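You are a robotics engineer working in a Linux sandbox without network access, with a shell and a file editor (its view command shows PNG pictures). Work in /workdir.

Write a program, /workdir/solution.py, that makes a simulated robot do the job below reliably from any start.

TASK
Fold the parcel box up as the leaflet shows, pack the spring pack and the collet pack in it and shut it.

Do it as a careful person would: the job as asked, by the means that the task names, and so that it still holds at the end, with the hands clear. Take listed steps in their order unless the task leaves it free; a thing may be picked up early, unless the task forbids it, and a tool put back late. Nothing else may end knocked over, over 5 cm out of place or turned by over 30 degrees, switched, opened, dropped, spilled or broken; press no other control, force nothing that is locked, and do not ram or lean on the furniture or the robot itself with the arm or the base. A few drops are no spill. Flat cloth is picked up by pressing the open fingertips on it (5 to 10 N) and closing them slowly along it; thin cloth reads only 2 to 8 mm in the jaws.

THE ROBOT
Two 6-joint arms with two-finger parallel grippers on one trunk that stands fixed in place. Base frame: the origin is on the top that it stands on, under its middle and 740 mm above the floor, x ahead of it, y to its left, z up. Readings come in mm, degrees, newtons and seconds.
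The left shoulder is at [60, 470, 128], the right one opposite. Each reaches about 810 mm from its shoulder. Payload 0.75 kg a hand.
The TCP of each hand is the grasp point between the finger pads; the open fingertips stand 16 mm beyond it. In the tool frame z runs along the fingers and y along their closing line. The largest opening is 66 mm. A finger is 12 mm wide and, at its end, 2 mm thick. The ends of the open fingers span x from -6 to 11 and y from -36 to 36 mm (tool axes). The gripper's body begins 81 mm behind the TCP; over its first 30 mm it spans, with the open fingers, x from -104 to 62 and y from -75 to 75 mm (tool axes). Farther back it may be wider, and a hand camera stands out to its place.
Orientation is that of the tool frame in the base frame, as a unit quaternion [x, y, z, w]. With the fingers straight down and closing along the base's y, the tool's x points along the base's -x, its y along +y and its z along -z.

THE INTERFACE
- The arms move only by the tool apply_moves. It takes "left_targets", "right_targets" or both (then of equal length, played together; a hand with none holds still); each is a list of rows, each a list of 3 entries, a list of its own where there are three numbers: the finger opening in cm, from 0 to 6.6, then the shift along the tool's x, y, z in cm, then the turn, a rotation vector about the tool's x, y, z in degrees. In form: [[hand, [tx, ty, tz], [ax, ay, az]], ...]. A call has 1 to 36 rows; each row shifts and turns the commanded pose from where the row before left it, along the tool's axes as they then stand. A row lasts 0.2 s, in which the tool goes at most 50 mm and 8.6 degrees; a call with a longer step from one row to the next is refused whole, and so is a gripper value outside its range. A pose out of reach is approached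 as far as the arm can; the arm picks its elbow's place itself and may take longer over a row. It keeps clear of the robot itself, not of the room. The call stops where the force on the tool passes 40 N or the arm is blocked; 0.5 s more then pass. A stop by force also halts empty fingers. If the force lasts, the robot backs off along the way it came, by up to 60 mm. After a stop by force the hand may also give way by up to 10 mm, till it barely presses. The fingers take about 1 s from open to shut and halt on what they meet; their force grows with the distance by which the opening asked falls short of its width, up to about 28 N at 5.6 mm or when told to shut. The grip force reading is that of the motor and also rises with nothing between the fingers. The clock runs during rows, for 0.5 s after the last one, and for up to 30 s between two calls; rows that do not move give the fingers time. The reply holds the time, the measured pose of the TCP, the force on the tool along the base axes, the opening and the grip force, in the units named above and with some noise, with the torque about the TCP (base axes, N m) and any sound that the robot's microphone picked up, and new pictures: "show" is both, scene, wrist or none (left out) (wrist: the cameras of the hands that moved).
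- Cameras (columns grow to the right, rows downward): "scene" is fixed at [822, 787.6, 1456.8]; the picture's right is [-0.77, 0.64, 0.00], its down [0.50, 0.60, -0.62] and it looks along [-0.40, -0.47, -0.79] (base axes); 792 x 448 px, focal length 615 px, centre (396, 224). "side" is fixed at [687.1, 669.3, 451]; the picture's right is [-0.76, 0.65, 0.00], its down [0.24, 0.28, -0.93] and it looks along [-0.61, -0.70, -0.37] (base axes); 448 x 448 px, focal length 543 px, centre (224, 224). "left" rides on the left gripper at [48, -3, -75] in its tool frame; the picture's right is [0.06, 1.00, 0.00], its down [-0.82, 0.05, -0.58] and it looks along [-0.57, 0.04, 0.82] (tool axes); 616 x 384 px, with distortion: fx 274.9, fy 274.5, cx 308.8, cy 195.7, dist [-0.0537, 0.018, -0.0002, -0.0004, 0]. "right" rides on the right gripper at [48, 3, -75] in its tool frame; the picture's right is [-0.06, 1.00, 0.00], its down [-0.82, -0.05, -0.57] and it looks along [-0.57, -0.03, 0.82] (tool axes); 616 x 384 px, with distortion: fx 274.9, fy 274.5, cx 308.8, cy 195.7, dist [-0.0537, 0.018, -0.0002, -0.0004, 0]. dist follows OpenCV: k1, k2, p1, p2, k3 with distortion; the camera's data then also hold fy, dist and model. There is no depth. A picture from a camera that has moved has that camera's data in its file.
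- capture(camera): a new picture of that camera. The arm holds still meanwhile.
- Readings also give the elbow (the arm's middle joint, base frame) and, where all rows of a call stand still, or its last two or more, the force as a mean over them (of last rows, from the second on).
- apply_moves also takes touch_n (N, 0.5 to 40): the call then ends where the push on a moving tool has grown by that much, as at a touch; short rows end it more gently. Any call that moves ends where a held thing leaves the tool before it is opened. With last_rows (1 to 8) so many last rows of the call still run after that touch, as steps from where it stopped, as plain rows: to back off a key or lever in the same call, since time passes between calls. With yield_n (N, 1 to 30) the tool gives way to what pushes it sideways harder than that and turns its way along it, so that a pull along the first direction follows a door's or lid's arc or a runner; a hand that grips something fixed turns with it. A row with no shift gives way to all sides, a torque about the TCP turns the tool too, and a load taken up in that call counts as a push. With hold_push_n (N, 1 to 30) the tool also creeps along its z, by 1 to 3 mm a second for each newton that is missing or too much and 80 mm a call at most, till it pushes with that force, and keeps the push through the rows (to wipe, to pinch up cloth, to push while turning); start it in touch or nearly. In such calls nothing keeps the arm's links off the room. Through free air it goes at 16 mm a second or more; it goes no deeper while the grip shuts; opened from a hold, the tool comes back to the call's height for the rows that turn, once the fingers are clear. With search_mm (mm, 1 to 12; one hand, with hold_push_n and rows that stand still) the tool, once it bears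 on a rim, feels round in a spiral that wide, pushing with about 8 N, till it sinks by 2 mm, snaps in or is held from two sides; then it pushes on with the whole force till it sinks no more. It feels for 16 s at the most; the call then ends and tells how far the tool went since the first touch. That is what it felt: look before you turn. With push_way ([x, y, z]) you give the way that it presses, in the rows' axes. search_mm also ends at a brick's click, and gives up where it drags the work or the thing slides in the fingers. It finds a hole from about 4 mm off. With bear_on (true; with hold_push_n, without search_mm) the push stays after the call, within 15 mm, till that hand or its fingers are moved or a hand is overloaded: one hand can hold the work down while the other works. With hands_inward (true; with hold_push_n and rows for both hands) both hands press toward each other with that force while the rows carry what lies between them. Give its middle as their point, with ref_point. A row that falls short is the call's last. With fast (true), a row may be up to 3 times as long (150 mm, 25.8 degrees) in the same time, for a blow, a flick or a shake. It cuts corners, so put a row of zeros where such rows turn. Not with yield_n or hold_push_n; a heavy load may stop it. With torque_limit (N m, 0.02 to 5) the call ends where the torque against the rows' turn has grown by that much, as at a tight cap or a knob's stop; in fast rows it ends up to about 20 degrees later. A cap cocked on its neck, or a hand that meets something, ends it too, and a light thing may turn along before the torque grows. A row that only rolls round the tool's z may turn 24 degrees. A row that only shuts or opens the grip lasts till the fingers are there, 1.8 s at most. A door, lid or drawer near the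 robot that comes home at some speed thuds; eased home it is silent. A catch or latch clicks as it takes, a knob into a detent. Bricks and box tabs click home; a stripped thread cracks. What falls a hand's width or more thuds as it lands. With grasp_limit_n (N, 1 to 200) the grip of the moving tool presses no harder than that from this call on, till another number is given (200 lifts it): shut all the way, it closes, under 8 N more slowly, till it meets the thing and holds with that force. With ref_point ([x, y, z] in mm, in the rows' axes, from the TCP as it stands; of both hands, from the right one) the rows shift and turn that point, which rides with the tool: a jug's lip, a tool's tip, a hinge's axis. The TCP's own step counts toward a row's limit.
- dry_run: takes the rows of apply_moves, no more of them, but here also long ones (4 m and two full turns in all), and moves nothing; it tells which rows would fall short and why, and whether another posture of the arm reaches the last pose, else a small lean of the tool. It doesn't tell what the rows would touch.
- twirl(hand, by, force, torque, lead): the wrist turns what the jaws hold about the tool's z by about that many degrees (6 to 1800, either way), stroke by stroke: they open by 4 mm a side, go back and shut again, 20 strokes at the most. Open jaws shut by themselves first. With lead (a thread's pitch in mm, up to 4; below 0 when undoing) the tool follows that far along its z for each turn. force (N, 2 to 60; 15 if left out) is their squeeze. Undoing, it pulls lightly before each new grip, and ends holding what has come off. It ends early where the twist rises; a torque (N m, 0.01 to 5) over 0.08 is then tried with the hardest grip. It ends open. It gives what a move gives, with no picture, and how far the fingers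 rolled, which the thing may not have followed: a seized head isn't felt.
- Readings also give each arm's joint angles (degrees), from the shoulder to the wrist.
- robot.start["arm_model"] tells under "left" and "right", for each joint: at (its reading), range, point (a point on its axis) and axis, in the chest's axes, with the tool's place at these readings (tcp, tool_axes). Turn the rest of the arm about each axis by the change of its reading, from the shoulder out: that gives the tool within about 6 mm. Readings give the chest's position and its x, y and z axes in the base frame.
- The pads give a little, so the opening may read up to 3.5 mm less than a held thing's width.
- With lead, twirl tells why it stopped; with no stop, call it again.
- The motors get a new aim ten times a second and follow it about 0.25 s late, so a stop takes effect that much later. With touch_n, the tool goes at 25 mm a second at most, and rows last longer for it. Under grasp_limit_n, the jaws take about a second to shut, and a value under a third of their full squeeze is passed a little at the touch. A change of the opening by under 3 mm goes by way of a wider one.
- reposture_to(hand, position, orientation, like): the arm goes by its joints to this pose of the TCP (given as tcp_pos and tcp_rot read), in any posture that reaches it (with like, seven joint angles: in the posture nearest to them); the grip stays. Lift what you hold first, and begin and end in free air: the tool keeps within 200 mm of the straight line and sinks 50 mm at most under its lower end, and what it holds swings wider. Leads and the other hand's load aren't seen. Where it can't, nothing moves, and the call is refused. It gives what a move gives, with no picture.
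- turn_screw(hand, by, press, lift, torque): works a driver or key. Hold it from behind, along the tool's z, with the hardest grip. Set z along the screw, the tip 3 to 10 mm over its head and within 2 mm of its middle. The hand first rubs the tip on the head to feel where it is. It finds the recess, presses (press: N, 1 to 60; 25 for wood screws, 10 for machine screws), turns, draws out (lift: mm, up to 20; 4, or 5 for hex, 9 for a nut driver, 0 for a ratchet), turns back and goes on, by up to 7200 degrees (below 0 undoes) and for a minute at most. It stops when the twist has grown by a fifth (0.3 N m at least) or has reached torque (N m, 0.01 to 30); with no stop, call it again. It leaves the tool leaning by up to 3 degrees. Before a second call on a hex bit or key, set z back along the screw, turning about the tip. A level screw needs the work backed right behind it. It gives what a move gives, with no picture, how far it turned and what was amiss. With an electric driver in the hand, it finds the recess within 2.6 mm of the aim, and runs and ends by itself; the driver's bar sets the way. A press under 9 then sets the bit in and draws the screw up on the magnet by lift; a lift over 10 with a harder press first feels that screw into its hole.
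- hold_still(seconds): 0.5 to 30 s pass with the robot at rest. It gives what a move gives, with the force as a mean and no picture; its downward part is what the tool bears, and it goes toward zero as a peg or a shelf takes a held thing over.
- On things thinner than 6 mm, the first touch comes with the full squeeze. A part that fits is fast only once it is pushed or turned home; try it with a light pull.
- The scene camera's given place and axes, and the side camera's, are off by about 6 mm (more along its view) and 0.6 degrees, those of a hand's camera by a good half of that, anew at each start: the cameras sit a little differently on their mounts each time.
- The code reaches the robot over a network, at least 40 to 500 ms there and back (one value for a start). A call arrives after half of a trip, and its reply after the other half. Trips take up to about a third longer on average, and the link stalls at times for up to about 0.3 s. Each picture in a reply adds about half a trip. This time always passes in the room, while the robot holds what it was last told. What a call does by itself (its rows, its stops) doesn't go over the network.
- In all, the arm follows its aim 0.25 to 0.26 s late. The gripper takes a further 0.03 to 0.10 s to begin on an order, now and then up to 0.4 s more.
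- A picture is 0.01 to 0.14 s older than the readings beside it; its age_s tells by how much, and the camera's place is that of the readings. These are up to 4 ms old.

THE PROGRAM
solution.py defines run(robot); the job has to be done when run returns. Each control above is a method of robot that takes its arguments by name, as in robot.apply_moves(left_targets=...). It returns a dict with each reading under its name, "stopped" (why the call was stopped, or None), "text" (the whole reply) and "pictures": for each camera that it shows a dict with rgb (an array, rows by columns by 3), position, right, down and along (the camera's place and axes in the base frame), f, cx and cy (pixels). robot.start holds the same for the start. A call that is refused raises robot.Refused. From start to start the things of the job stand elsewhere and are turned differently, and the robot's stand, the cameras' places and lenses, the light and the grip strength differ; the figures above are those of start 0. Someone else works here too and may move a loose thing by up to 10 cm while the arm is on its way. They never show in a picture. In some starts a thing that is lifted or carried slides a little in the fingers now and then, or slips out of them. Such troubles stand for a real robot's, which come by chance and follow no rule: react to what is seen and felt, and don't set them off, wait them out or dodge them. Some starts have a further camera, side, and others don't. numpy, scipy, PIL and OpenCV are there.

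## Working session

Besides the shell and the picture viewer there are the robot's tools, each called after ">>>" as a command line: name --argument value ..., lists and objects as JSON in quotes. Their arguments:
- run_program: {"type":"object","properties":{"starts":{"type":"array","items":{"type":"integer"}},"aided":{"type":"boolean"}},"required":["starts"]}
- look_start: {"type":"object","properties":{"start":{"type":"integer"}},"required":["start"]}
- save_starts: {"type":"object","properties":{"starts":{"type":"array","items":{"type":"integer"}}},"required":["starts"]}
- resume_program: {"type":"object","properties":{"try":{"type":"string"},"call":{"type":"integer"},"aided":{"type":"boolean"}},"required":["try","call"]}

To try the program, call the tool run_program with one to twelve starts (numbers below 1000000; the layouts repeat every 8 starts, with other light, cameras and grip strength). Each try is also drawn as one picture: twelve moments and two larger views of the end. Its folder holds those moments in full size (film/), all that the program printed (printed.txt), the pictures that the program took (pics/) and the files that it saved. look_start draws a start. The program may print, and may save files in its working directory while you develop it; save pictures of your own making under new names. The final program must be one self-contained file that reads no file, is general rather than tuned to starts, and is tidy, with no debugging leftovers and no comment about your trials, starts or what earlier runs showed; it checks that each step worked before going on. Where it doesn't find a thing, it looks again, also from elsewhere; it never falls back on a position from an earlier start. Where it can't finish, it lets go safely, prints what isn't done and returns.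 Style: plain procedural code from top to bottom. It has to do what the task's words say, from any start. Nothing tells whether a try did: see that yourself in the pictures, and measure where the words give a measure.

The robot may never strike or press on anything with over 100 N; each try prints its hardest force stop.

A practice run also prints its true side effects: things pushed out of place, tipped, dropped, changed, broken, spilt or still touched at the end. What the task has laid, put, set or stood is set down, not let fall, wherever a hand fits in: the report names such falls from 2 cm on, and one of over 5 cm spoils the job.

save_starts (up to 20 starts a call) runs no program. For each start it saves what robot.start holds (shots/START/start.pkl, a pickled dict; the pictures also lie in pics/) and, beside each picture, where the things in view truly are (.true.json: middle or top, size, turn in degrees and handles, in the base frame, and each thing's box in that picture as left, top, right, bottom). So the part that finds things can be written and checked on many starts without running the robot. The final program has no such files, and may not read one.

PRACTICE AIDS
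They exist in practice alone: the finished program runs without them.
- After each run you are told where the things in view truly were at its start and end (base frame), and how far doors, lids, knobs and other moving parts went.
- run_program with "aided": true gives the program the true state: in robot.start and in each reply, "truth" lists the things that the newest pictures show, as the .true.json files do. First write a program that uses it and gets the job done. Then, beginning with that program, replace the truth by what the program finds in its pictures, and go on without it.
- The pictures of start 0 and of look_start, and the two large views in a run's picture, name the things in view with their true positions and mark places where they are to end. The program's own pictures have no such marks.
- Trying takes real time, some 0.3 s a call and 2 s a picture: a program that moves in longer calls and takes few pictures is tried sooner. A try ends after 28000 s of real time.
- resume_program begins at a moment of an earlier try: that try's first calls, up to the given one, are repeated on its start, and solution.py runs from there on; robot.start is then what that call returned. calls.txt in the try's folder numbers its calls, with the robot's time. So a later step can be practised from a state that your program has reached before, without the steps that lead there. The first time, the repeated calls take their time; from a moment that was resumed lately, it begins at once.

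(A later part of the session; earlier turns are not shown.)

>>> run_program --starts '[48,49,50,51,52,53,54,55]' --aided true

```text
start 48: the program ran to its end; ended at 1133 s after 433 calls; force stops 0; side effects: none; picture: runs/059_start48/film.png
truly, at the start (base frame, mm): parcel box middle [166.0, -2.0, 2.0], turned 174.0 degrees; spring pack middle [79.0, 306.0, 9.0], turned -155.0 degrees; parcel box inside top [165.0, -4.0, 3.0], turned 174.0 degrees; collet pack middle [216.0, 252.0, 9.0], turned 161.0 degrees; parcel box left lid wing middle [249.0, -256.0, 2.0], turned to 0.0 degrees (shut 90.0, open 0.0); parcel box lid flap middle [130.0, -355.0, 2.0], turned to 0.0 degrees (shut 90.0, open 0.0); parcel box inner wall middle [184.0, 180.0, 2.0], turned to -0.0 degrees (shut 90.0, open 0.0); parcel box lid middle [142.0, -242.0, 2.0], turned to 0.0 degrees (shut 90.0, open 0.0); parcel box left front ear middle [295.0, 108.0, 2.0], turned to -0.0 degrees (shut 90.0, open 0.0); parcel box wall top middle [181.0, 150.0, 2.0], turned to -0.0 degrees (shut 90.0, open 0.0); parcel box left back ear middle [271.0, -136.0, 2.0], turned to 0.0 degrees (shut 90.0, open 0.0); parcel box front wall middle [178.0, 121.0, 2.0], turned to -0.0 degrees (shut 90.0, open 0.0)
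truly, at the end (base frame, mm): parcel box middle [232.0, 65.0, 2.0], turned 179.0 degrees; spring pack middle [234.0, 31.0, 12.0], turned 180.0 degrees; parcel box inside top [232.0, 64.0, 3.0], turned 179.0 degrees; collet pack middle [233.0, 98.0, 12.0], turned 178.0 degrees; parcel box lid middle [227.0, -163.0, 61.0], turned to 0.3 degrees (shut 90.0, open 0.0); parcel box lid flap middle [226.0, -248.0, 121.0], turned to 60.1 degrees (shut 90.0, open 0.0); parcel box left lid wing middle [326.0, -161.0, 79.0], turned to 56.1 degrees (shut 90.0, open 0.0); parcel box right lid wing middle [129.0, -157.0, 79.0], turned to 56.0 degrees (shut 90.0, open 0.0); parcel box wall top middle [234.0, 159.0, 55.0], turned to 83.5 degrees (shut 90.0, open 0.0); parcel box front wall middle [234.0, 162.0, 28.0], turned to 89.5 degrees (shut 90.0, open 0.0); parcel box inner wall middle [234.0, 155.0, 29.0], turned to 95.7 degrees (shut 90.0, open 0.0); parcel box left front ear middle [297.0, 157.0, 29.0], turned to 89.8 degrees (shut 90.0, open 0.0); parcel box back wall middle [230.0, -56.0, 12.0], turned to 24.2 degrees (shut 90.0, open 0.0); parcel box left back ear middle [293.0, -34.0, 29.0], turned to 81.5 degrees (shut 90.0, open 0.0); parcel box right back ear middle [167.0, -31.0, 29.0], turned to 81.5 degrees (shut 90.0, open 0.0); parcel box right front ear middle [172.0, 160.0, 29.0], turned to 89.7 degrees (shut 90.0, open 0.0)
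truly, parts that move: parcel box left lid wing turns from 90 (shut) to 0 (open) degrees: 0 at the start, 0 to 108 on the way, 56.1 at the end; parcel box lid flap turns from 90 (shut) to 0 (open) degrees: 0 at the start, -9.3 to 119.3 on the way, 60.1 at the end; parcel box inner wall turns from 90 (shut) to 0 (open) degrees: -0 at the start, -0 to 100.3 on the way, 95.7 at the end; parcel box lid turns from 90 (shut) to 0 (open) degrees: 0 at the start, -1.4 to 15.2 on the way, 0.3 at the end; parcel box left front ear turns from 90 (shut) to 0 (open) degrees: -0 at the start, -1.2 to 139.4 on the way, 89.8 at the end; parcel box wall top turns from 90 (shut) to 0 (open) degrees: -0 at the start, -0.4 to 97.4 on the way, 83.5 at the end; parcel box left back ear turns from 90 (shut) to 0 (open) degrees: 0 at the start, -1.2 to 139.4 on the way, 81.5 at the end; parcel box front wall turns from 90 (shut) to 0 (open) degrees: -0 at the start, -0.6 to 96 on the way, 89.5 at the end
Trouble with packing: a pack does not lie in its place.
Trouble with packing: a pack does not lie in its place.
Trouble with packing: a pack does not lie in its place.
Trouble with packing: a pack does not lie in its place.
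Trouble with packing: a pack does not lie in its place.
STUCK packing keeps going wrong

start 49: the program ran to its end; ended at 1027 s after 397 calls; force stops 0; side effects: none; picture: runs/059_start49/film.png
truly, at the start (base frame, mm): parcel box middle [255.0, -3.0, 2.0], turned -167.0 degrees; spring pack middle [13.0, 286.0, 9.0], turned 165.0 degrees; parcel box inside top [255.0, -5.0, 3.0], turned -167.0 degrees; collet pack middle [231.0, 302.0, 9.0], turned -177.0 degrees; parcel box lid flap middle [337.0, -348.0, 2.0], turned to 0.0 degrees (shut 90.0, open 0.0); parcel box lid middle [311.0, -238.0, 2.0], turned to 0.0 degrees (shut 90.0, open 0.0); parcel box left lid wing middle [417.0, -216.0, 2.0], turned to 0.0 degrees (shut 90.0, open 0.0); parcel box right lid wing middle [207.0, -266.0, 2.0], turned to 0.0 degrees (shut 90.0, open 0.0); parcel box inner wall middle [212.0, 174.0, 2.0], turned to -0.0 degrees (shut 90.0, open 0.0); parcel box left front ear middle [341.0, 144.0, 2.0], turned to -0.0 degrees (shut 90.0, open 0.0); parcel box back wall middle [283.0, -123.0, 2.0], turned to -0.0 degrees (shut 90.0, open 0.0); parcel box wall top middle [219.0, 146.0, 2.0], turned to -0.0 degrees (shut 90.0, open 0.0); parcel box left back ear middle [398.0, -95.0, 2.0], turned to 0.0 degrees (shut 90.0, open 0.0); parcel box front wall middle [226.0, 117.0, 2.0], turned to -0.0 degrees (shut 90.0, open 0.0); parcel box right back ear middle [169.0, -150.0, 2.0], turned to 0.0 degrees (shut 90.0, open 0.0)
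truly, at the end (base frame, mm): parcel box middle [235.0, 76.0, 2.0], turned -175.0 degrees; spring pack middle [237.0, 42.0, 12.0], turned -176.0 degrees; parcel box inside top [235.0, 75.0, 3.0], turned -175.0 degrees; collet pack middle [233.0, 109.0, 12.0], turned -175.0 degrees; parcel box wall top middle [227.0, 170.0, 55.0], turned to 87.2 degrees (shut 90.0, open 0.0); parcel box front wall middle [227.0, 173.0, 28.0], turned to 89.5 degrees (shut 90.0, open 0.0); parcel box inner wall middle [228.0, 166.0, 29.0], turned to 92.0 degrees (shut 90.0, open 0.0); parcel box lid flap middle [228.0, 163.0, 30.0], turned to 89.9 degrees (shut 90.0, open 0.0); parcel box left front ear middle [290.0, 174.0, 28.0], turned to 89.6 degrees (shut 90.0, open 0.0); parcel box back wall middle [243.0, -20.0, 28.0], turned to 90.5 degrees (shut 90.0, open 0.0); parcel box left back ear middle [305.0, -12.0, 28.0], turned to 90.0 degrees (shut 90.0, open 0.0); parcel box right front ear middle [165.0, 164.0, 28.0], turned to 89.6 degrees (shut 90.0, open 0.0); parcel box right back ear middle [180.0, -22.0, 28.0], turned to 90.0 degrees (shut 90.0, open 0.0); parcel box lid middle [235.0, 72.0, 53.0], turned to 90.4 degrees (shut 90.0, open 0.0); parcel box left lid wing middle [323.0, 82.0, 32.0], turned to 88.0 degrees (shut 90.0, open 0.0); parcel box left side middle [327.0, 84.0, 28.0], turned to 89.3 degrees (shut 90.0, open 0.0)
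truly, parts that move: parcel box lid flap turns from 90 (shut) to 0 (open) degrees: 0 at the start, -9 to 130.7 on the way, 89.9 at the end; parcel box lid turns from 90 (shut) to 0 (open) degrees: 0 at the start, -1.8 to 90.4 on the way, 90.4 at the end; parcel box left lid wing turns from 90 (shut) to 0 (open) degrees: 0 at the start, 0 to 108.4 on the way, 88 at the end; parcel box right lid wing turns from 90 (shut) to 0 (open) degrees: 0 at the start, 0 to 113.1 on the way, 88 at the end; parcel box inner wall turns from 90 (shut) to 0 (open) degrees: -0 at the start, -0 to 102.9 on the way, 92 at the end; parcel box left front ear turns from 90 (shut) to 0 (open) degrees: -0 at the start, -1 to 138.5 on the way, 89.6 at the end; parcel box back wall turns from 90 (shut) to 0 (open) degrees: -0 at the start, -0.6 to 90.5 on the way, 90.5 at the end; parcel box wall top turns from 90 (shut) to 0 (open) degrees: -0 at the start, -0.4 to 97.6 on the way, 87.2 at the end
Trouble with packing: a pack does not lie in its place.
DONE

start 50: the program ran to its end; ended at 961 s after 374 calls; force stops 0; side effects: none; picture: runs/059_start50/film.png
truly, at the start (base frame, mm): parcel box middle [190.0, -6.0, 2.0], turned 177.0 degrees; spring pack middle [42.0, 240.0, 9.0], turned -176.0 degrees; parcel box inside top [190.0, -8.0, 3.0], turned 177.0 degrees; collet pack middle [198.0, 307.0, 9.0], turned -153.0 degrees; parcel box left lid wing middle [284.0, -257.0, 2.0], turned to 0.0 degrees (shut 90.0, open 0.0); parcel box lid flap middle [170.0, -360.0, 2.0], turned to 0.0 degrees (shut 90.0, open 0.0); parcel box inner wall middle [201.0, 176.0, 2.0], turned to -0.0 degrees (shut 90.0, open 0.0); parcel box lid middle [176.0, -247.0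, 2.0], turned to 0.0 degrees (shut 90.0, open 0.0); parcel box wall top middle [199.0, 147.0, 2.0], turned to -0.0 degrees (shut 90.0, open 0.0); parcel box left front ear middle [315.0, 110.0, 2.0], turned to -0.0 degrees (shut 90.0, open 0.0); parcel box front wall middle [197.0, 117.0, 2.0], turned to -0.0 degrees (shut 90.0, open 0.0); parcel box left back ear middle [301.0, -135.0, 2.0], turned to 0.0 degrees (shut 90.0, open 0.0); parcel box right front ear middle [79.0, 123.0, 2.0], turned to -0.0 degrees (shut 90.0, open 0.0); parcel box right lid wing middle [68.0, -244.0, 2.0], turned to 0.0 degrees (shut 90.0, open 0.0)
truly, at the end (base frame, mm): parcel box middle [229.0, 73.0, 2.0], turned -177.0 degrees; spring pack middle [231.0, 40.0, 12.0], turned -175.0 degrees; parcel box inside top [229.0, 71.0, 3.0], turned -177.0 degrees; collet pack middle [226.0, 105.0, 12.0], turned -177.0 degrees; parcel box wall top middle [223.0, 166.0, 55.0], turned to 84.9 degrees (shut 90.0, open 0.0); parcel box front wall middle [223.0, 170.0, 28.0], turned to 89.5 degrees (shut 90.0, open 0.0); parcel box inner wall middle [223.0, 162.0, 29.0], turned to 94.3 degrees (shut 90.0, open 0.0); parcel box lid flap middle [224.0, 159.0, 28.0], turned to 89.3 degrees (shut 90.0, open 0.0); parcel box left front ear middle [286.0, 170.0, 28.0], turned to 89.6 degrees (shut 90.0, open 0.0); parcel box back wall middle [234.0, -23.0, 28.0], turned to 90.5 degrees (shut 90.0, open 0.0); parcel box left back ear middle [296.0, -17.0, 28.0], turned to 90.0 degrees (shut 90.0, open 0.0); parcel box right front ear middle [161.0, 163.0, 28.0], turned to 89.6 degrees (shut 90.0, open 0.0); parcel box right back ear middle [172.0, -24.0, 28.0], turned to 90.0 degrees (shut 90.0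, open 0.0); parcel box lid middle [229.0, 68.0, 52.0], turned to 91.0 degrees (shut 90.0, open 0.0); parcel box left lid wing middle [316.0, 76.0, 31.0], turned to 88.0 degrees (shut 90.0, open 0.0); parcel box left side middle [320.0, 78.0, 28.0], turned to 89.4 degrees (shut 90.0, open 0.0)
truly, parts that move: parcel box left lid wing turns from 90 (shut) to 0 (open) degrees: 0 at the start, -0.1 to 108 on the way, 88 at the end; parcel box lid flap turns from 90 (shut) to 0 (open) degrees: 0 at the start, -13 to 134 on the way, 89.3 at the end; parcel box inner wall turns from 90 (shut) to 0 (open) degrees: -0 at the start, -0 to 100 on the way, 94.3 at the end; parcel box lid turns from 90 (shut) to 0 (open) degrees: 0 at the start, -1.4 to 91 on the way, 91 at the end; parcel box wall top turns from 90 (shut) to 0 (open) degrees: -0 at the start, -0.5 to 98.1 on the way, 84.9 at the end; parcel box left front ear turns from 90 (shut) to 0 (open) degrees: -0 at the start, -1.3 to 139.7 on the way, 89.6 at the end; parcel box front wall turns from 90 (shut) to 0 (open) degrees: -0 at the start, -0.1 to 97.5 on the way, 89.5 at the end; parcel box left back ear turns from 90 (shut) to 0 (open) degrees: 0 at the start, -1.4 to 139.7 on the way, 90 at the end
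Trouble with packing: a pack does not lie in its place.
DONE

start 51: the program ran to its end; ended at 1159 s after 450 calls; force stops 0; side effects: none; picture: runs/059_start51/film.png
truly, at the start (base frame, mm): parcel box middle [211.0, -2.0, 2.0], turned 173.0 degrees; spring pack middle [67.0, 313.0, 9.0], turned -155.0 degrees; parcel box inside top [210.0, -4.0, 3.0], turned 173.0 degrees; collet pack middle [200.0, 322.0, 9.0], turned -144.0 degrees; parcel box left lid wing middle [287.0, -258.0, 2.0], turned to 0.0 degrees (shut 90.0, open 0.0); parcel box lid flap middle [166.0, -354.0, 2.0], turned to 0.0 degrees (shut 90.0, open 0.0); parcel box inner wall middle [234.0, 179.0, 2.0], turned to -0.0 degrees (shut 90.0, open 0.0); parcel box wall top middle [230.0, 150.0, 2.0], turned to -0.0 degrees (shut 90.0, open 0.0); parcel box left front ear middle [343.0, 105.0, 2.0], turned to -0.0 degrees (shut 90.0, open 0.0); parcel box front wall middle [226.0, 120.0, 2.0], turned to -0.0 degrees (shut 90.0, open 0.0); parcel box lid middle [180.0, -241.0, 2.0], turned to 0.0 degrees (shut 90.0, open 0.0); parcel box left back ear middle [312.0, -138.0, 2.0], turned to 0.0 degrees (shut 90.0, open 0.0); parcel box right front ear middle [109.0, 134.0, 2.0], turned to -0.0 degrees (shut 90.0, open 0.0); parcel box back wall middle [195.0, -124.0, 2.0], turned to -0.0 degrees (shut 90.0, open 0.0); parcel box right lid wing middle [73.0, -231.0, 2.0], turned to 0.0 degrees (shut 90.0, open 0.0)
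truly, at the end (base frame, mm): parcel box middle [237.0, 68.0, 2.0], turned 179.0 degrees; spring pack middle [238.0, 35.0, 12.0], turned 177.0 degrees; parcel box inside top [237.0, 66.0, 3.0], turned 179.0 degrees; collet pack middle [241.0, 100.0, 12.0], turned 179.0 degrees; parcel box lid middle [232.0, -161.0, 60.0], turned to 0.5 degrees (shut 90.0, open 0.0); parcel box left lid wing middle [330.0, -160.0, 77.0], turned to 56.1 degrees (shut 90.0, open 0.0); parcel box lid flap middle [229.0, -246.0, 119.0], turned to 61.1 degrees (shut 90.0, open 0.0); parcel box right lid wing middle [133.0, -155.0, 77.0], turned to 55.9 degrees (shut 90.0, open 0.0); parcel box wall top middle [240.0, 161.0, 55.0], turned to 83.3 degrees (shut 90.0, open 0.0); parcel box front wall middle [240.0, 165.0, 28.0], turned to 89.5 degrees (shut 90.0, open 0.0); parcel box inner wall middle [240.0, 157.0, 29.0], turned to 95.8 degrees (shut 90.0, open 0.0); parcel box left back ear middle [298.0, -32.0, 29.0], turned to 81.2 degrees (shut 90.0, open 0.0); parcel box back wall middle [234.0, -53.0, 12.0], turned to 23.6 degrees (shut 90.0, open 0.0); parcel box left front ear middle [303.0, 159.0, 29.0], turned to 89.9 degrees (shut 90.0, open 0.0); parcel box right back ear middle [172.0, -28.0, 29.0], turned to 81.2 degrees (shut 90.0, open 0.0); parcel box right front ear middle [177.0, 163.0, 29.0], turned to 89.9 degrees (shut 90.0, open 0.0)
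truly, parts that move: parcel box left lid wing turns from 90 (shut) to 0 (open) degrees: 0 at the start, 0 to 108.4 on the way, 56.1 at the end; parcel box lid flap turns from 90 (shut) to 0 (open) degrees: 0 at the start, -11.7 to 119.6 on the way, 61.1 at the end; parcel box inner wall turns from 90 (shut) to 0 (open) degrees: -0 at the start, -0 to 100.2 on the way, 95.8 at the end; parcel box wall top turns from 90 (shut) to 0 (open) degrees: -0 at the start, -0.5 to 98.2 on the way, 83.3 at the end; parcel box left front ear turns from 90 (shut) to 0 (open) degrees: -0 at the start, -1.2 to 139.2 on the way, 89.9 at the end; parcel box front wall turns from 90 (shut) to 0 (open) degrees: -0 at the start, -0.3 to 96.9 on the way, 89.5 at the end; parcel box lid turns from 90 (shut) to 0 (open) degrees: 0 at the start, -1.4 to 15.3 on the way, 0.5 at the end; parcel box left back ear turns from 90 (shut) to 0 (open) degrees: 0 at the start, -1.3 to 139.5 on the way, 81.2 at the end
Trouble with packing: a pack does not lie in its place.
Trouble with packing: a pack does not lie in its place.
Trouble with packing: a pack does not lie in its place.
Trouble with packing: a pack does not lie in its place.
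Trouble with packing: a pack does not lie in its place.
STUCK packing keeps going wrong

start 52: the program ran to its end; ended at 1288 s after 501 calls; force stops 1, the hardest at 40 N; side effects: none; picture: runs/059_start52/film.png
truly, at the start (base frame, mm): parcel box middle [203.0, -36.0, 2.0], turned -164.0 degrees; spring pack middle [49.0, 296.0, 9.0], turned 148.0 degrees; parcel box inside top [203.0, -37.0, 3.0], turned -164.0 degrees; collet pack middle [267.0, 272.0, 9.0], turned 178.0 degrees; parcel box lid flap middle [302.0, -376.0, 2.0], turned to 0.0 degrees (shut 90.0, open 0.0); parcel box left lid wing middle [375.0, -241.0, 2.0], turned to 0.0 degrees (shut 90.0, open 0.0); parcel box lid middle [270.0, -267.0, 2.0], turned to -0.0 degrees (shut 90.0, open 0.0); parcel box right lid wing middle [168.0, -301.0, 2.0], turned to 0.0 degrees (shut 90.0, open 0.0); parcel box left front ear middle [282.0, 115.0, 2.0], turned to -0.0 degrees (shut 90.0, open 0.0); parcel box left back ear middle [350.0, -120.0, 2.0], turned to 0.0 degrees (shut 90.0, open 0.0); parcel box inner wall middle [152.0, 140.0, 2.0], turned to -0.0 degrees (shut 90.0, open 0.0); parcel box back wall middle [237.0, -154.0, 2.0], turned to -0.0 degrees (shut 90.0, open 0.0); parcel box wall top middle [160.0, 111.0, 2.0], turned to -0.0 degrees (shut 90.0, open 0.0); parcel box front wall middle [169.0, 83.0, 2.0], turned to -0.0 degrees (shut 90.0, open 0.0); parcel box right back ear middle [124.0, -186.0, 2.0], turned to 0.0 degrees (shut 90.0, open 0.0)
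truly, at the end (base frame, mm): parcel box middle [231.0, 80.0, 2.0], turned -176.0 degrees; spring pack middle [236.0, 45.0, 12.0], turned -177.0 degrees; parcel box inside top [231.0, 78.0, 3.0], turned -176.0 degrees; collet pack middle [230.0, 114.0, 12.0], turned -176.0 degrees; parcel box wall top middle [224.0, 173.0, 55.0], turned to 87.3 degrees (shut 90.0, open 0.0); parcel box front wall middle [224.0, 176.0, 28.0], turned to 89.5 degrees (shut 90.0, open 0.0); parcel box inner wall middle [225.0, 169.0, 29.0], turned to 91.9 degrees (shut 90.0, open 0.0); parcel box left front ear middle [287.0, 177.0, 28.0], turned to 89.6 degrees (shut 90.0, open 0.0); parcel box lid flap middle [225.0, 166.0, 26.0], turned to 88.7 degrees (shut 90.0, open 0.0); parcel box back wall middle [238.0, -16.0, 28.0], turned to 90.4 degrees (shut 90.0, open 0.0); parcel box left back ear middle [300.0, -9.0, 28.0], turned to 90.0 degrees (shut 90.0, open 0.0); parcel box right front ear middle [162.0, 168.0, 28.0], turned to 89.6 degrees (shut 90.0, open 0.0); parcel box right back ear middle [175.0, -18.0, 28.0], turned to 90.0 degrees (shut 90.0, open 0.0); parcel box lid middle [231.0, 75.0, 51.0], turned to 91.6 degrees (shut 90.0, open 0.0); parcel box left lid wing middle [319.0, 84.0, 30.0], turned to 88.0 degrees (shut 90.0, open 0.0); parcel box left side middle [322.0, 86.0, 28.0], turned to 89.4 degrees (shut 90.0, open 0.0)
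truly, parts that move: parcel box lid flap turns from 90 (shut) to 0 (open) degrees: 0 at the start, -12 to 135.5 on the way, 88.7 at the end; parcel box left lid wing turns from 90 (shut) to 0 (open) degrees: 0 at the start, -0.1 to 108.8 on the way, 88 at the end; parcel box lid turns from 90 (shut) to 0 (open) degrees: -0 at the start, -1.5 to 91.6 on the way, 91.6 at the end; parcel box right lid wing turns from 90 (shut) to 0 (open) degrees: 0 at the start, 0 to 113.8 on the way, 88 at the end; parcel box left front ear turns from 90 (shut) to 0 (open) degrees: -0 at the start, -1.2 to 139.8 on the way, 89.6 at the end; parcel box left back ear turns from 90 (shut) to 0 (open) degrees: 0 at the start, -1.2 to 138.4 on the way, 90 at the end; parcel box inner wall turns from 90 (shut) to 0 (open) degrees: -0 at the start, -3.8 to 97.4 on the way, 91.9 at the end; parcel box back wall turns from 90 (shut) to 0 (open) degrees: -0 at the start, -0.8 to 90.5 on the way, 90.4 at the end
Trouble with the crease of the inner wall: stopped in row 4 (left hand): the force on the tool passed its limit at 40 N (the readings are from after the stop); the commanded pose is now the measured one.
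Trouble with packing: a pack does not lie in its place.
Trouble with packing: a pack does not lie in its place.
Trouble with packing: a pack does not lie in its place.
DONE

start 53: the program ran to its end; ended at 1019 s after 403 calls; force stops 0; side effects: none; picture: runs/059_start53/film.png
truly, at the start (base frame, mm): parcel box middle [212.0, 14.0, 2.0], turned -169.0 degrees; spring pack middle [4.0, 331.0, 9.0], turned 149.0 degrees; parcel box inside top [212.0, 12.0, 3.0], turned -169.0 degrees; collet pack middle [189.0, 345.0, 9.0], turned -164.0 degrees; parcel box lid flap middle [280.0, -334.0, 2.0], turned to 0.0 degrees (shut 90.0, open 0.0); parcel box left lid wing middle [364.0, -206.0, 2.0], turned to 0.0 degrees (shut 90.0, open 0.0); parcel box lid middle [258.0, -223.0, 2.0], turned to 0.0 degrees (shut 90.0, open 0.0); parcel box right lid wing middle [153.0, -247.0, 2.0], turned to 0.0 degrees (shut 90.0, open 0.0); parcel box left front ear middle [304.0, 157.0, 2.0], turned to -0.0 degrees (shut 90.0, open 0.0); parcel box left back ear middle [351.0, -84.0, 2.0], turned to 0.0 degrees (shut 90.0, open 0.0); parcel box inner wall middle [177.0, 193.0, 2.0], turned to -0.0 degrees (shut 90.0, open 0.0); parcel box back wall middle [235.0, -107.0, 2.0], turned to -0.0 degrees (shut 90.0, open 0.0)
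truly, at the end (base frame, mm): parcel box middle [231.0, 66.0, 2.0], turned 180.0 degrees; spring pack middle [52.0, 400.0, 9.0], turned 143.0 degrees; parcel box inside top [231.0, 65.0, 3.0], turned 180.0 degrees; collet pack middle [189.0, 345.0, 9.0], turned -164.0 degrees; parcel box lid middle [230.0, -162.0, 61.0], turned to 0.6 degrees (shut 90.0, open 0.0); parcel box left lid wing middle [329.0, -159.0, 78.0], turned to 55.5 degrees (shut 90.0, open 0.0); parcel box lid flap middle [229.0, -247.0, 121.0], turned to 60.3 degrees (shut 90.0, open 0.0); parcel box right lid wing middle [131.0, -157.0, 78.0], turned to 55.8 degrees (shut 90.0, open 0.0); parcel box wall top middle [232.0, 160.0, 55.0], turned to 83.8 degrees (shut 90.0, open 0.0); parcel box front wall middle [232.0, 163.0, 28.0], turned to 89.5 degrees (shut 90.0, open 0.0); parcel box inner wall middle [232.0, 156.0, 29.0], turned to 95.4 degrees (shut 90.0, open 0.0); parcel box left back ear middle [294.0, -32.0, 29.0], turned to 81.3 degrees (shut 90.0, open 0.0); parcel box back wall middle [230.0, -54.0, 12.0], turned to 23.9 degrees (shut 90.0, open 0.0); parcel box left front ear middle [294.0, 159.0, 29.0], turned to 89.9 degrees (shut 90.0, open 0.0); parcel box right back ear middle [167.0, -31.0, 29.0], turned to 81.3 degrees (shut 90.0, open 0.0); parcel box right front ear middle [169.0, 160.0, 29.0], turned to 89.8 degrees (shut 90.0, open 0.0)
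truly, parts that move: parcel box lid flap turns from 90 (shut) to 0 (open) degrees: 0 at the start, -11.7 to 119 on the way, 60.3 at the end; parcel box left lid wing turns from 90 (shut) to 0 (open) degrees: 0 at the start, -0.2 to 108.2 on the way, 55.5 at the end; parcel box lid turns from 90 (shut) to 0 (open) degrees: 0 at the start, -1.5 to 15.5 on the way, 0.6 at the end; parcel box right lid wing turns from 90 (shut) to 0 (open) degrees: 0 at the start, 0 to 108.8 on the way, 55.8 at the end; parcel box left front ear turns from 90 (shut) to 0 (open) degrees: -0 at the start, -1.2 to 139 on the way, 89.9 at the end; parcel box left back ear turns from 90 (shut) to 0 (open) degrees: 0 at the start, -1.4 to 139.4 on the way, 81.3 at the end; parcel box inner wall turns from 90 (shut) to 0 (open) degrees: -0 at the start, -0 to 100.2 on the way, 95.4 at the end; parcel box back wall turns from 90 (shut) to 0 (open) degrees: -0 at the start, -0.4 to 84.8 on the way, 23.9 at the end
Trouble with packing: the spring pack is not to be seen.
Trouble with packing: a pose was out of reach.
Trouble with packing: the spring pack is not to be seen.
Trouble with packing: the spring pack is not to be seen.
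Trouble with packing: the spring pack is not to be seen.
STUCK packing keeps going wrong

start 54: the program ran to its end; ended at 981 s after 378 calls; force stops 0; side effects: none; picture: runs/059_start54/film.png
truly, at the start (base frame, mm): parcel box middle [201.0, 37.0, 2.0], turned -166.0 degrees; spring pack middle [-2.0, 275.0, 9.0], turned 139.0 degrees; parcel box inside top [202.0, 35.0, 3.0], turned -166.0 degrees; collet pack middle [223.0, 327.0, 9.0], turned 151.0 degrees; parcel box left side middle [316.0, 65.0, 2.0], turned to 0.0 degrees (shut 90.0, open 0.0); parcel box left back ear middle [345.0, -54.0, 2.0], turned to 0.0 degrees (shut 90.0, open 0.0); parcel box back wall middle [230.0, -83.0, 2.0], turned to -0.0 degrees (shut 90.0, open 0.0); parcel box left front ear middle [287.0, 184.0, 2.0], turned to -0.0 degrees (shut 90.0, open 0.0); parcel box front wall middle [172.0, 157.0, 2.0], turned to -0.0 degrees (shut 90.0, open 0.0); parcel box left lid wing middle [364.0, -175.0, 2.0], turned to 0.0 degrees (shut 90.0, open 0.0); parcel box lid middle [258.0, -197.0, 2.0], turned to 0.0 degrees (shut 90.0, open 0.0); parcel box right side middle [86.0, 9.0, 2.0], turned to 0.0 degrees (shut 90.0, open 0.0); parcel box right back ear middle [116.0, -110.0, 2.0], turned to 0.0 degrees (shut 90.0, open 0.0); parcel box wall top middle [165.0, 186.0, 2.0], turned to -0.0 degrees (shut 90.0, open 0.0); parcel box inner wall middle [158.0, 214.0, 2.0], turned to -0.0 degrees (shut 90.0, open 0.0); parcel box right front ear middle [57.0, 128.0, 2.0], turned to -0.0 degrees (shut 90.0, open 0.0)
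truly, at the end (base frame, mm): parcel box middle [237.0, 77.0, 2.0], turned -176.0 degrees; spring pack middle [240.0, 41.0, 12.0], turned -175.0 degrees; parcel box inside top [237.0, 75.0, 3.0], turned -176.0 degrees; collet pack middle [234.0, 109.0, 12.0], turned -175.0 degrees; parcel box wall top middle [230.0, 170.0, 55.0], turned to 87.6 degrees (shut 90.0, open 0.0); parcel box front wall middle [230.0, 173.0, 28.0], turned to 89.5 degrees (shut 90.0, open 0.0); parcel box inner wall middle [230.0, 166.0, 29.0], turned to 91.6 degrees (shut 90.0, open 0.0); parcel box lid flap middle [230.0, 163.0, 28.0], turned to 89.4 degrees (shut 90.0, open 0.0); parcel box left front ear middle [292.0, 174.0, 28.0], turned to 89.6 degrees (shut 90.0, open 0.0); parcel box back wall middle [244.0, -20.0, 28.0], turned to 90.5 degrees (shut 90.0, open 0.0); parcel box left back ear middle [306.0, -12.0, 28.0], turned to 90.0 degrees (shut 90.0, open 0.0); parcel box right front ear middle [168.0, 165.0, 28.0], turned to 89.6 degrees (shut 90.0, open 0.0); parcel box right back ear middle [181.0, -21.0, 28.0], turned to 90.0 degrees (shut 90.0, open 0.0); parcel box lid middle [237.0, 72.0, 52.0], turned to 90.9 degrees (shut 90.0, open 0.0); parcel box left lid wing middle [324.0, 82.0, 31.0], turned to 88.0 degrees (shut 90.0, open 0.0); parcel box left side middle [328.0, 83.0, 28.0], turned to 89.3 degrees (shut 90.0, open 0.0)
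truly, parts that move: parcel box left side turns from 90 (shut) to 0 (open) degrees: 0 at the start, 0 to 91.5 on the way, 89.3 at the end; parcel box left back ear turns from 90 (shut) to 0 (open) degrees: 0 at the start, -1.2 to 138.2 on the way, 90 at the end; parcel box back wall turns from 90 (shut) to 0 (open) degrees: -0 at the start, -0.3 to 90.5 on the way, 90.5 at the end; parcel box left front ear turns from 90 (shut) to 0 (open) degrees: -0 at the start, -1.2 to 139.5 on the way, 89.6 at the end; parcel box front wall turns from 90 (shut) to 0 (open) degrees: -0 at the start, -1.6 to 96.3 on the way, 89.5 at the end; parcel box left lid wing turns from 90 (shut) to 0 (open) degrees: 0 at the start, -0.1 to 108.6 on the way, 88 at the end; parcel box lid turns from 90 (shut) to 0 (open) degrees: 0 at the start, -1.5 to 90.9 on the way, 90.9 at the end; parcel box right side turns from 90 (shut) to 0 (open) degrees: 0 at the start, 0 to 91.5 on the way, 89.3 at the end
Trouble with packing: a pack does not lie in its place.
DONE

start 55: the program ran to its end; ended at 982 s after 387 calls; force stops 0; side effects: none; picture: runs/059_start55/film.png
truly, at the start (base frame, mm): parcel box middle [158.0, 7.0, 2.0], turned -3.0 degrees; spring pack middle [270.0, -292.0, 9.0], turned -15.0 degrees; parcel box inside top [158.0, 8.0, 3.0], turned -3.0 degrees; collet pack middle [34.0, -340.0, 9.0], turned 22.0 degrees; parcel box lid flap middle [174.0, 361.0, 2.0], turned to 0.0 degrees (shut 90.0, open 0.0); parcel box right lid wing middle [276.0, 246.0, 2.0], turned to 0.0 degrees (shut 90.0, open 0.0); parcel box lid middle [168.0, 248.0, 2.0], turned to 0.0 degrees (shut 90.0, open 0.0); parcel box right front ear middle [270.0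, -121.0, 2.0], turned to -0.0 degrees (shut 90.0, open 0.0); parcel box inner wall middle [150.0, -176.0, 2.0], turned to -0.0 degrees (shut 90.0, open 0.0)
truly, at the end (base frame, mm): parcel box middle [236.0, -77.0, 2.0], turned -7.0 degrees; spring pack middle [243.0, -46.0, 12.0], turned -6.0 degrees; parcel box inside top [236.0, -76.0, 3.0], turned -7.0 degrees; collet pack middle [231.0, -110.0, 12.0], turned -7.0 degrees; parcel box wall top middle [224.0, -170.0, 55.0], turned to 83.6 degrees (shut 90.0, open 0.0); parcel box front wall middle [224.0, -173.0, 28.0], turned to 89.5 degrees (shut 90.0, open 0.0); parcel box inner wall middle [225.0, -166.0, 29.0], turned to 95.6 degrees (shut 90.0, open 0.0); parcel box right front ear middle [286.0, -178.0, 28.0], turned to 89.6 degrees (shut 90.0, open 0.0); parcel box lid flap middle [225.0, -163.0, 26.0], turned to 88.7 degrees (shut 90.0, open 0.0); parcel box back wall middle [248.0, 18.0, 28.0], turned to 90.4 degrees (shut 90.0, open 0.0); parcel box right back ear middle [309.0, 8.0, 28.0], turned to 90.0 degrees (shut 90.0, open 0.0); parcel box left front ear middle [162.0, -162.0, 28.0], turned to 89.6 degrees (shut 90.0, open 0.0); parcel box lid middle [236.0, -73.0, 51.0], turned to 91.6 degrees (shut 90.0, open 0.0); parcel box right lid wing middle [323.0, -86.0, 30.0], turned to 88.0 degrees (shut 90.0, open 0.0); leaflet middle [475.0, -22.0, 133.0], turned -86.0 degrees; parcel box right side middle [327.0, -88.0, 28.0], turned to 89.4 degrees (shut 90.0, open 0.0)
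truly, parts that move: parcel box lid flap turns from 90 (shut) to 0 (open) degrees: 0 at the start, -10.9 to 129.4 on the way, 88.7 at the end; parcel box right lid wing turns from 90 (shut) to 0 (open) degrees: 0 at the start, 0 to 108 on the way, 88 at the end; parcel box lid turns from 90 (shut) to 0 (open) degrees: 0 at the start, -1.5 to 91.6 on the way, 91.6 at the end; parcel box right front ear turns from 90 (shut) to 0 (open) degrees: -0 at the start, -1.3 to 139.9 on the way, 89.6 at the end; parcel box inner wall turns from 90 (shut) to 0 (open) degrees: -0 at the start, -2.2 to 100.3 on the way, 95.6 at the end; parcel box left lid wing turns from 90 (shut) to 0 (open) degrees: 0 at the start, 0 to 113.9 on the way, 88 at the end; parcel box right back ear turns from 90 (shut) to 0 (open) degrees: 0 at the start, -1.4 to 138.5 on the way, 90 at the end; parcel box back wall turns from 90 (shut) to 0 (open) degrees: -0 at the start, -0.9 to 90.5 on the way, 90.4 at the end
Trouble with packing: a pack does not lie in its place.
DONE
```

```bash
cd /workdir; ls; ls dev; wc -l dev/*.py
```

```text
blank_avg.png
cache
cal2.pkl
dev
keep
m.png
m2.png
pics
runs
shots
solution.py
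start0
story.txt
a_core.py
b_card.py
build.sh
c_see.py
core0.py
core1.py
d_steps.py
dbg.py
design.py
e_lid.py
exp1.py
exp10.py
exp11.py
exp12.py
exp13.py
exp14.py
exp15.py
exp2.py
exp3.py
exp4.py
exp5.py
exp6.py
exp7.py
exp8.py
exp9.py
exp_cal.py
f_main.py
film.py
final.sh
fit0.py
fit1.py
fit2.py
fit3.py
fit4.py
g_run.py
h_head.py
kin.py
margins.sh
mk_looks.py
mock.py
resume.sh
scan.py
sights.pkl
t_cal.py
t_lib.py
t_look.py
t_model.py
t_moves.py
t_ov.py
t_pack.py
t_prep.py
t_show.py
t_sights.py
t_tr.py
t_w2.py
t_wing.py
t_x.py
trace.py
truthfit.py
util.py
   316 dev/a_core.py
    36 dev/b_card.py
   281 dev/c_see.py
    99 dev/core0.py
   295 dev/core1.py
   311 dev/d_steps.py
   169 dev/dbg.py
    62 dev/design.py
   307 dev/e_lid.py
    25 dev/exp1.py
    22 dev/exp10.py
    51 dev/exp11.py
    65 dev/exp12.py
    15 dev/exp13.py
    49 dev/exp14.py
    28 dev/exp15.py
    38 dev/exp2.py
    44 dev/exp3.py
    11 dev/exp4.py
     9 dev/exp5.py
    38 dev/exp6.py
    15 dev/exp7.py
    17 dev/exp8.py
    24 dev/exp9.py
    29 dev/exp_cal.py
   134 dev/f_main.py
    21 dev/film.py
    61 dev/fit0.py
    70 dev/fit1.py
    16 dev/fit2.py
    32 dev/fit3.py
    44 dev/fit4.py
    16 dev/g_run.py
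     5 dev/h_head.py
     6 dev/kin.py
    26 dev/mk_looks.py
   106 dev/mock.py
    26 dev/scan.py
    21 dev/t_cal.py
    33 dev/t_lib.py
    32 dev/t_look.py
    33 dev/t_model.py
    15 dev/t_moves.py
     9 dev/t_ov.py
    16 dev/t_pack.py
    16 dev/t_prep.py
    13 dev/t_show.py
    17 dev/t_sights.py
    14 dev/t_tr.py
    19 dev/t_w2.py
    23 dev/t_wing.py
    10 dev/t_x.py
    15 dev/trace.py
    28 dev/truthfit.py
    20 dev/util.py
  3253 total
```

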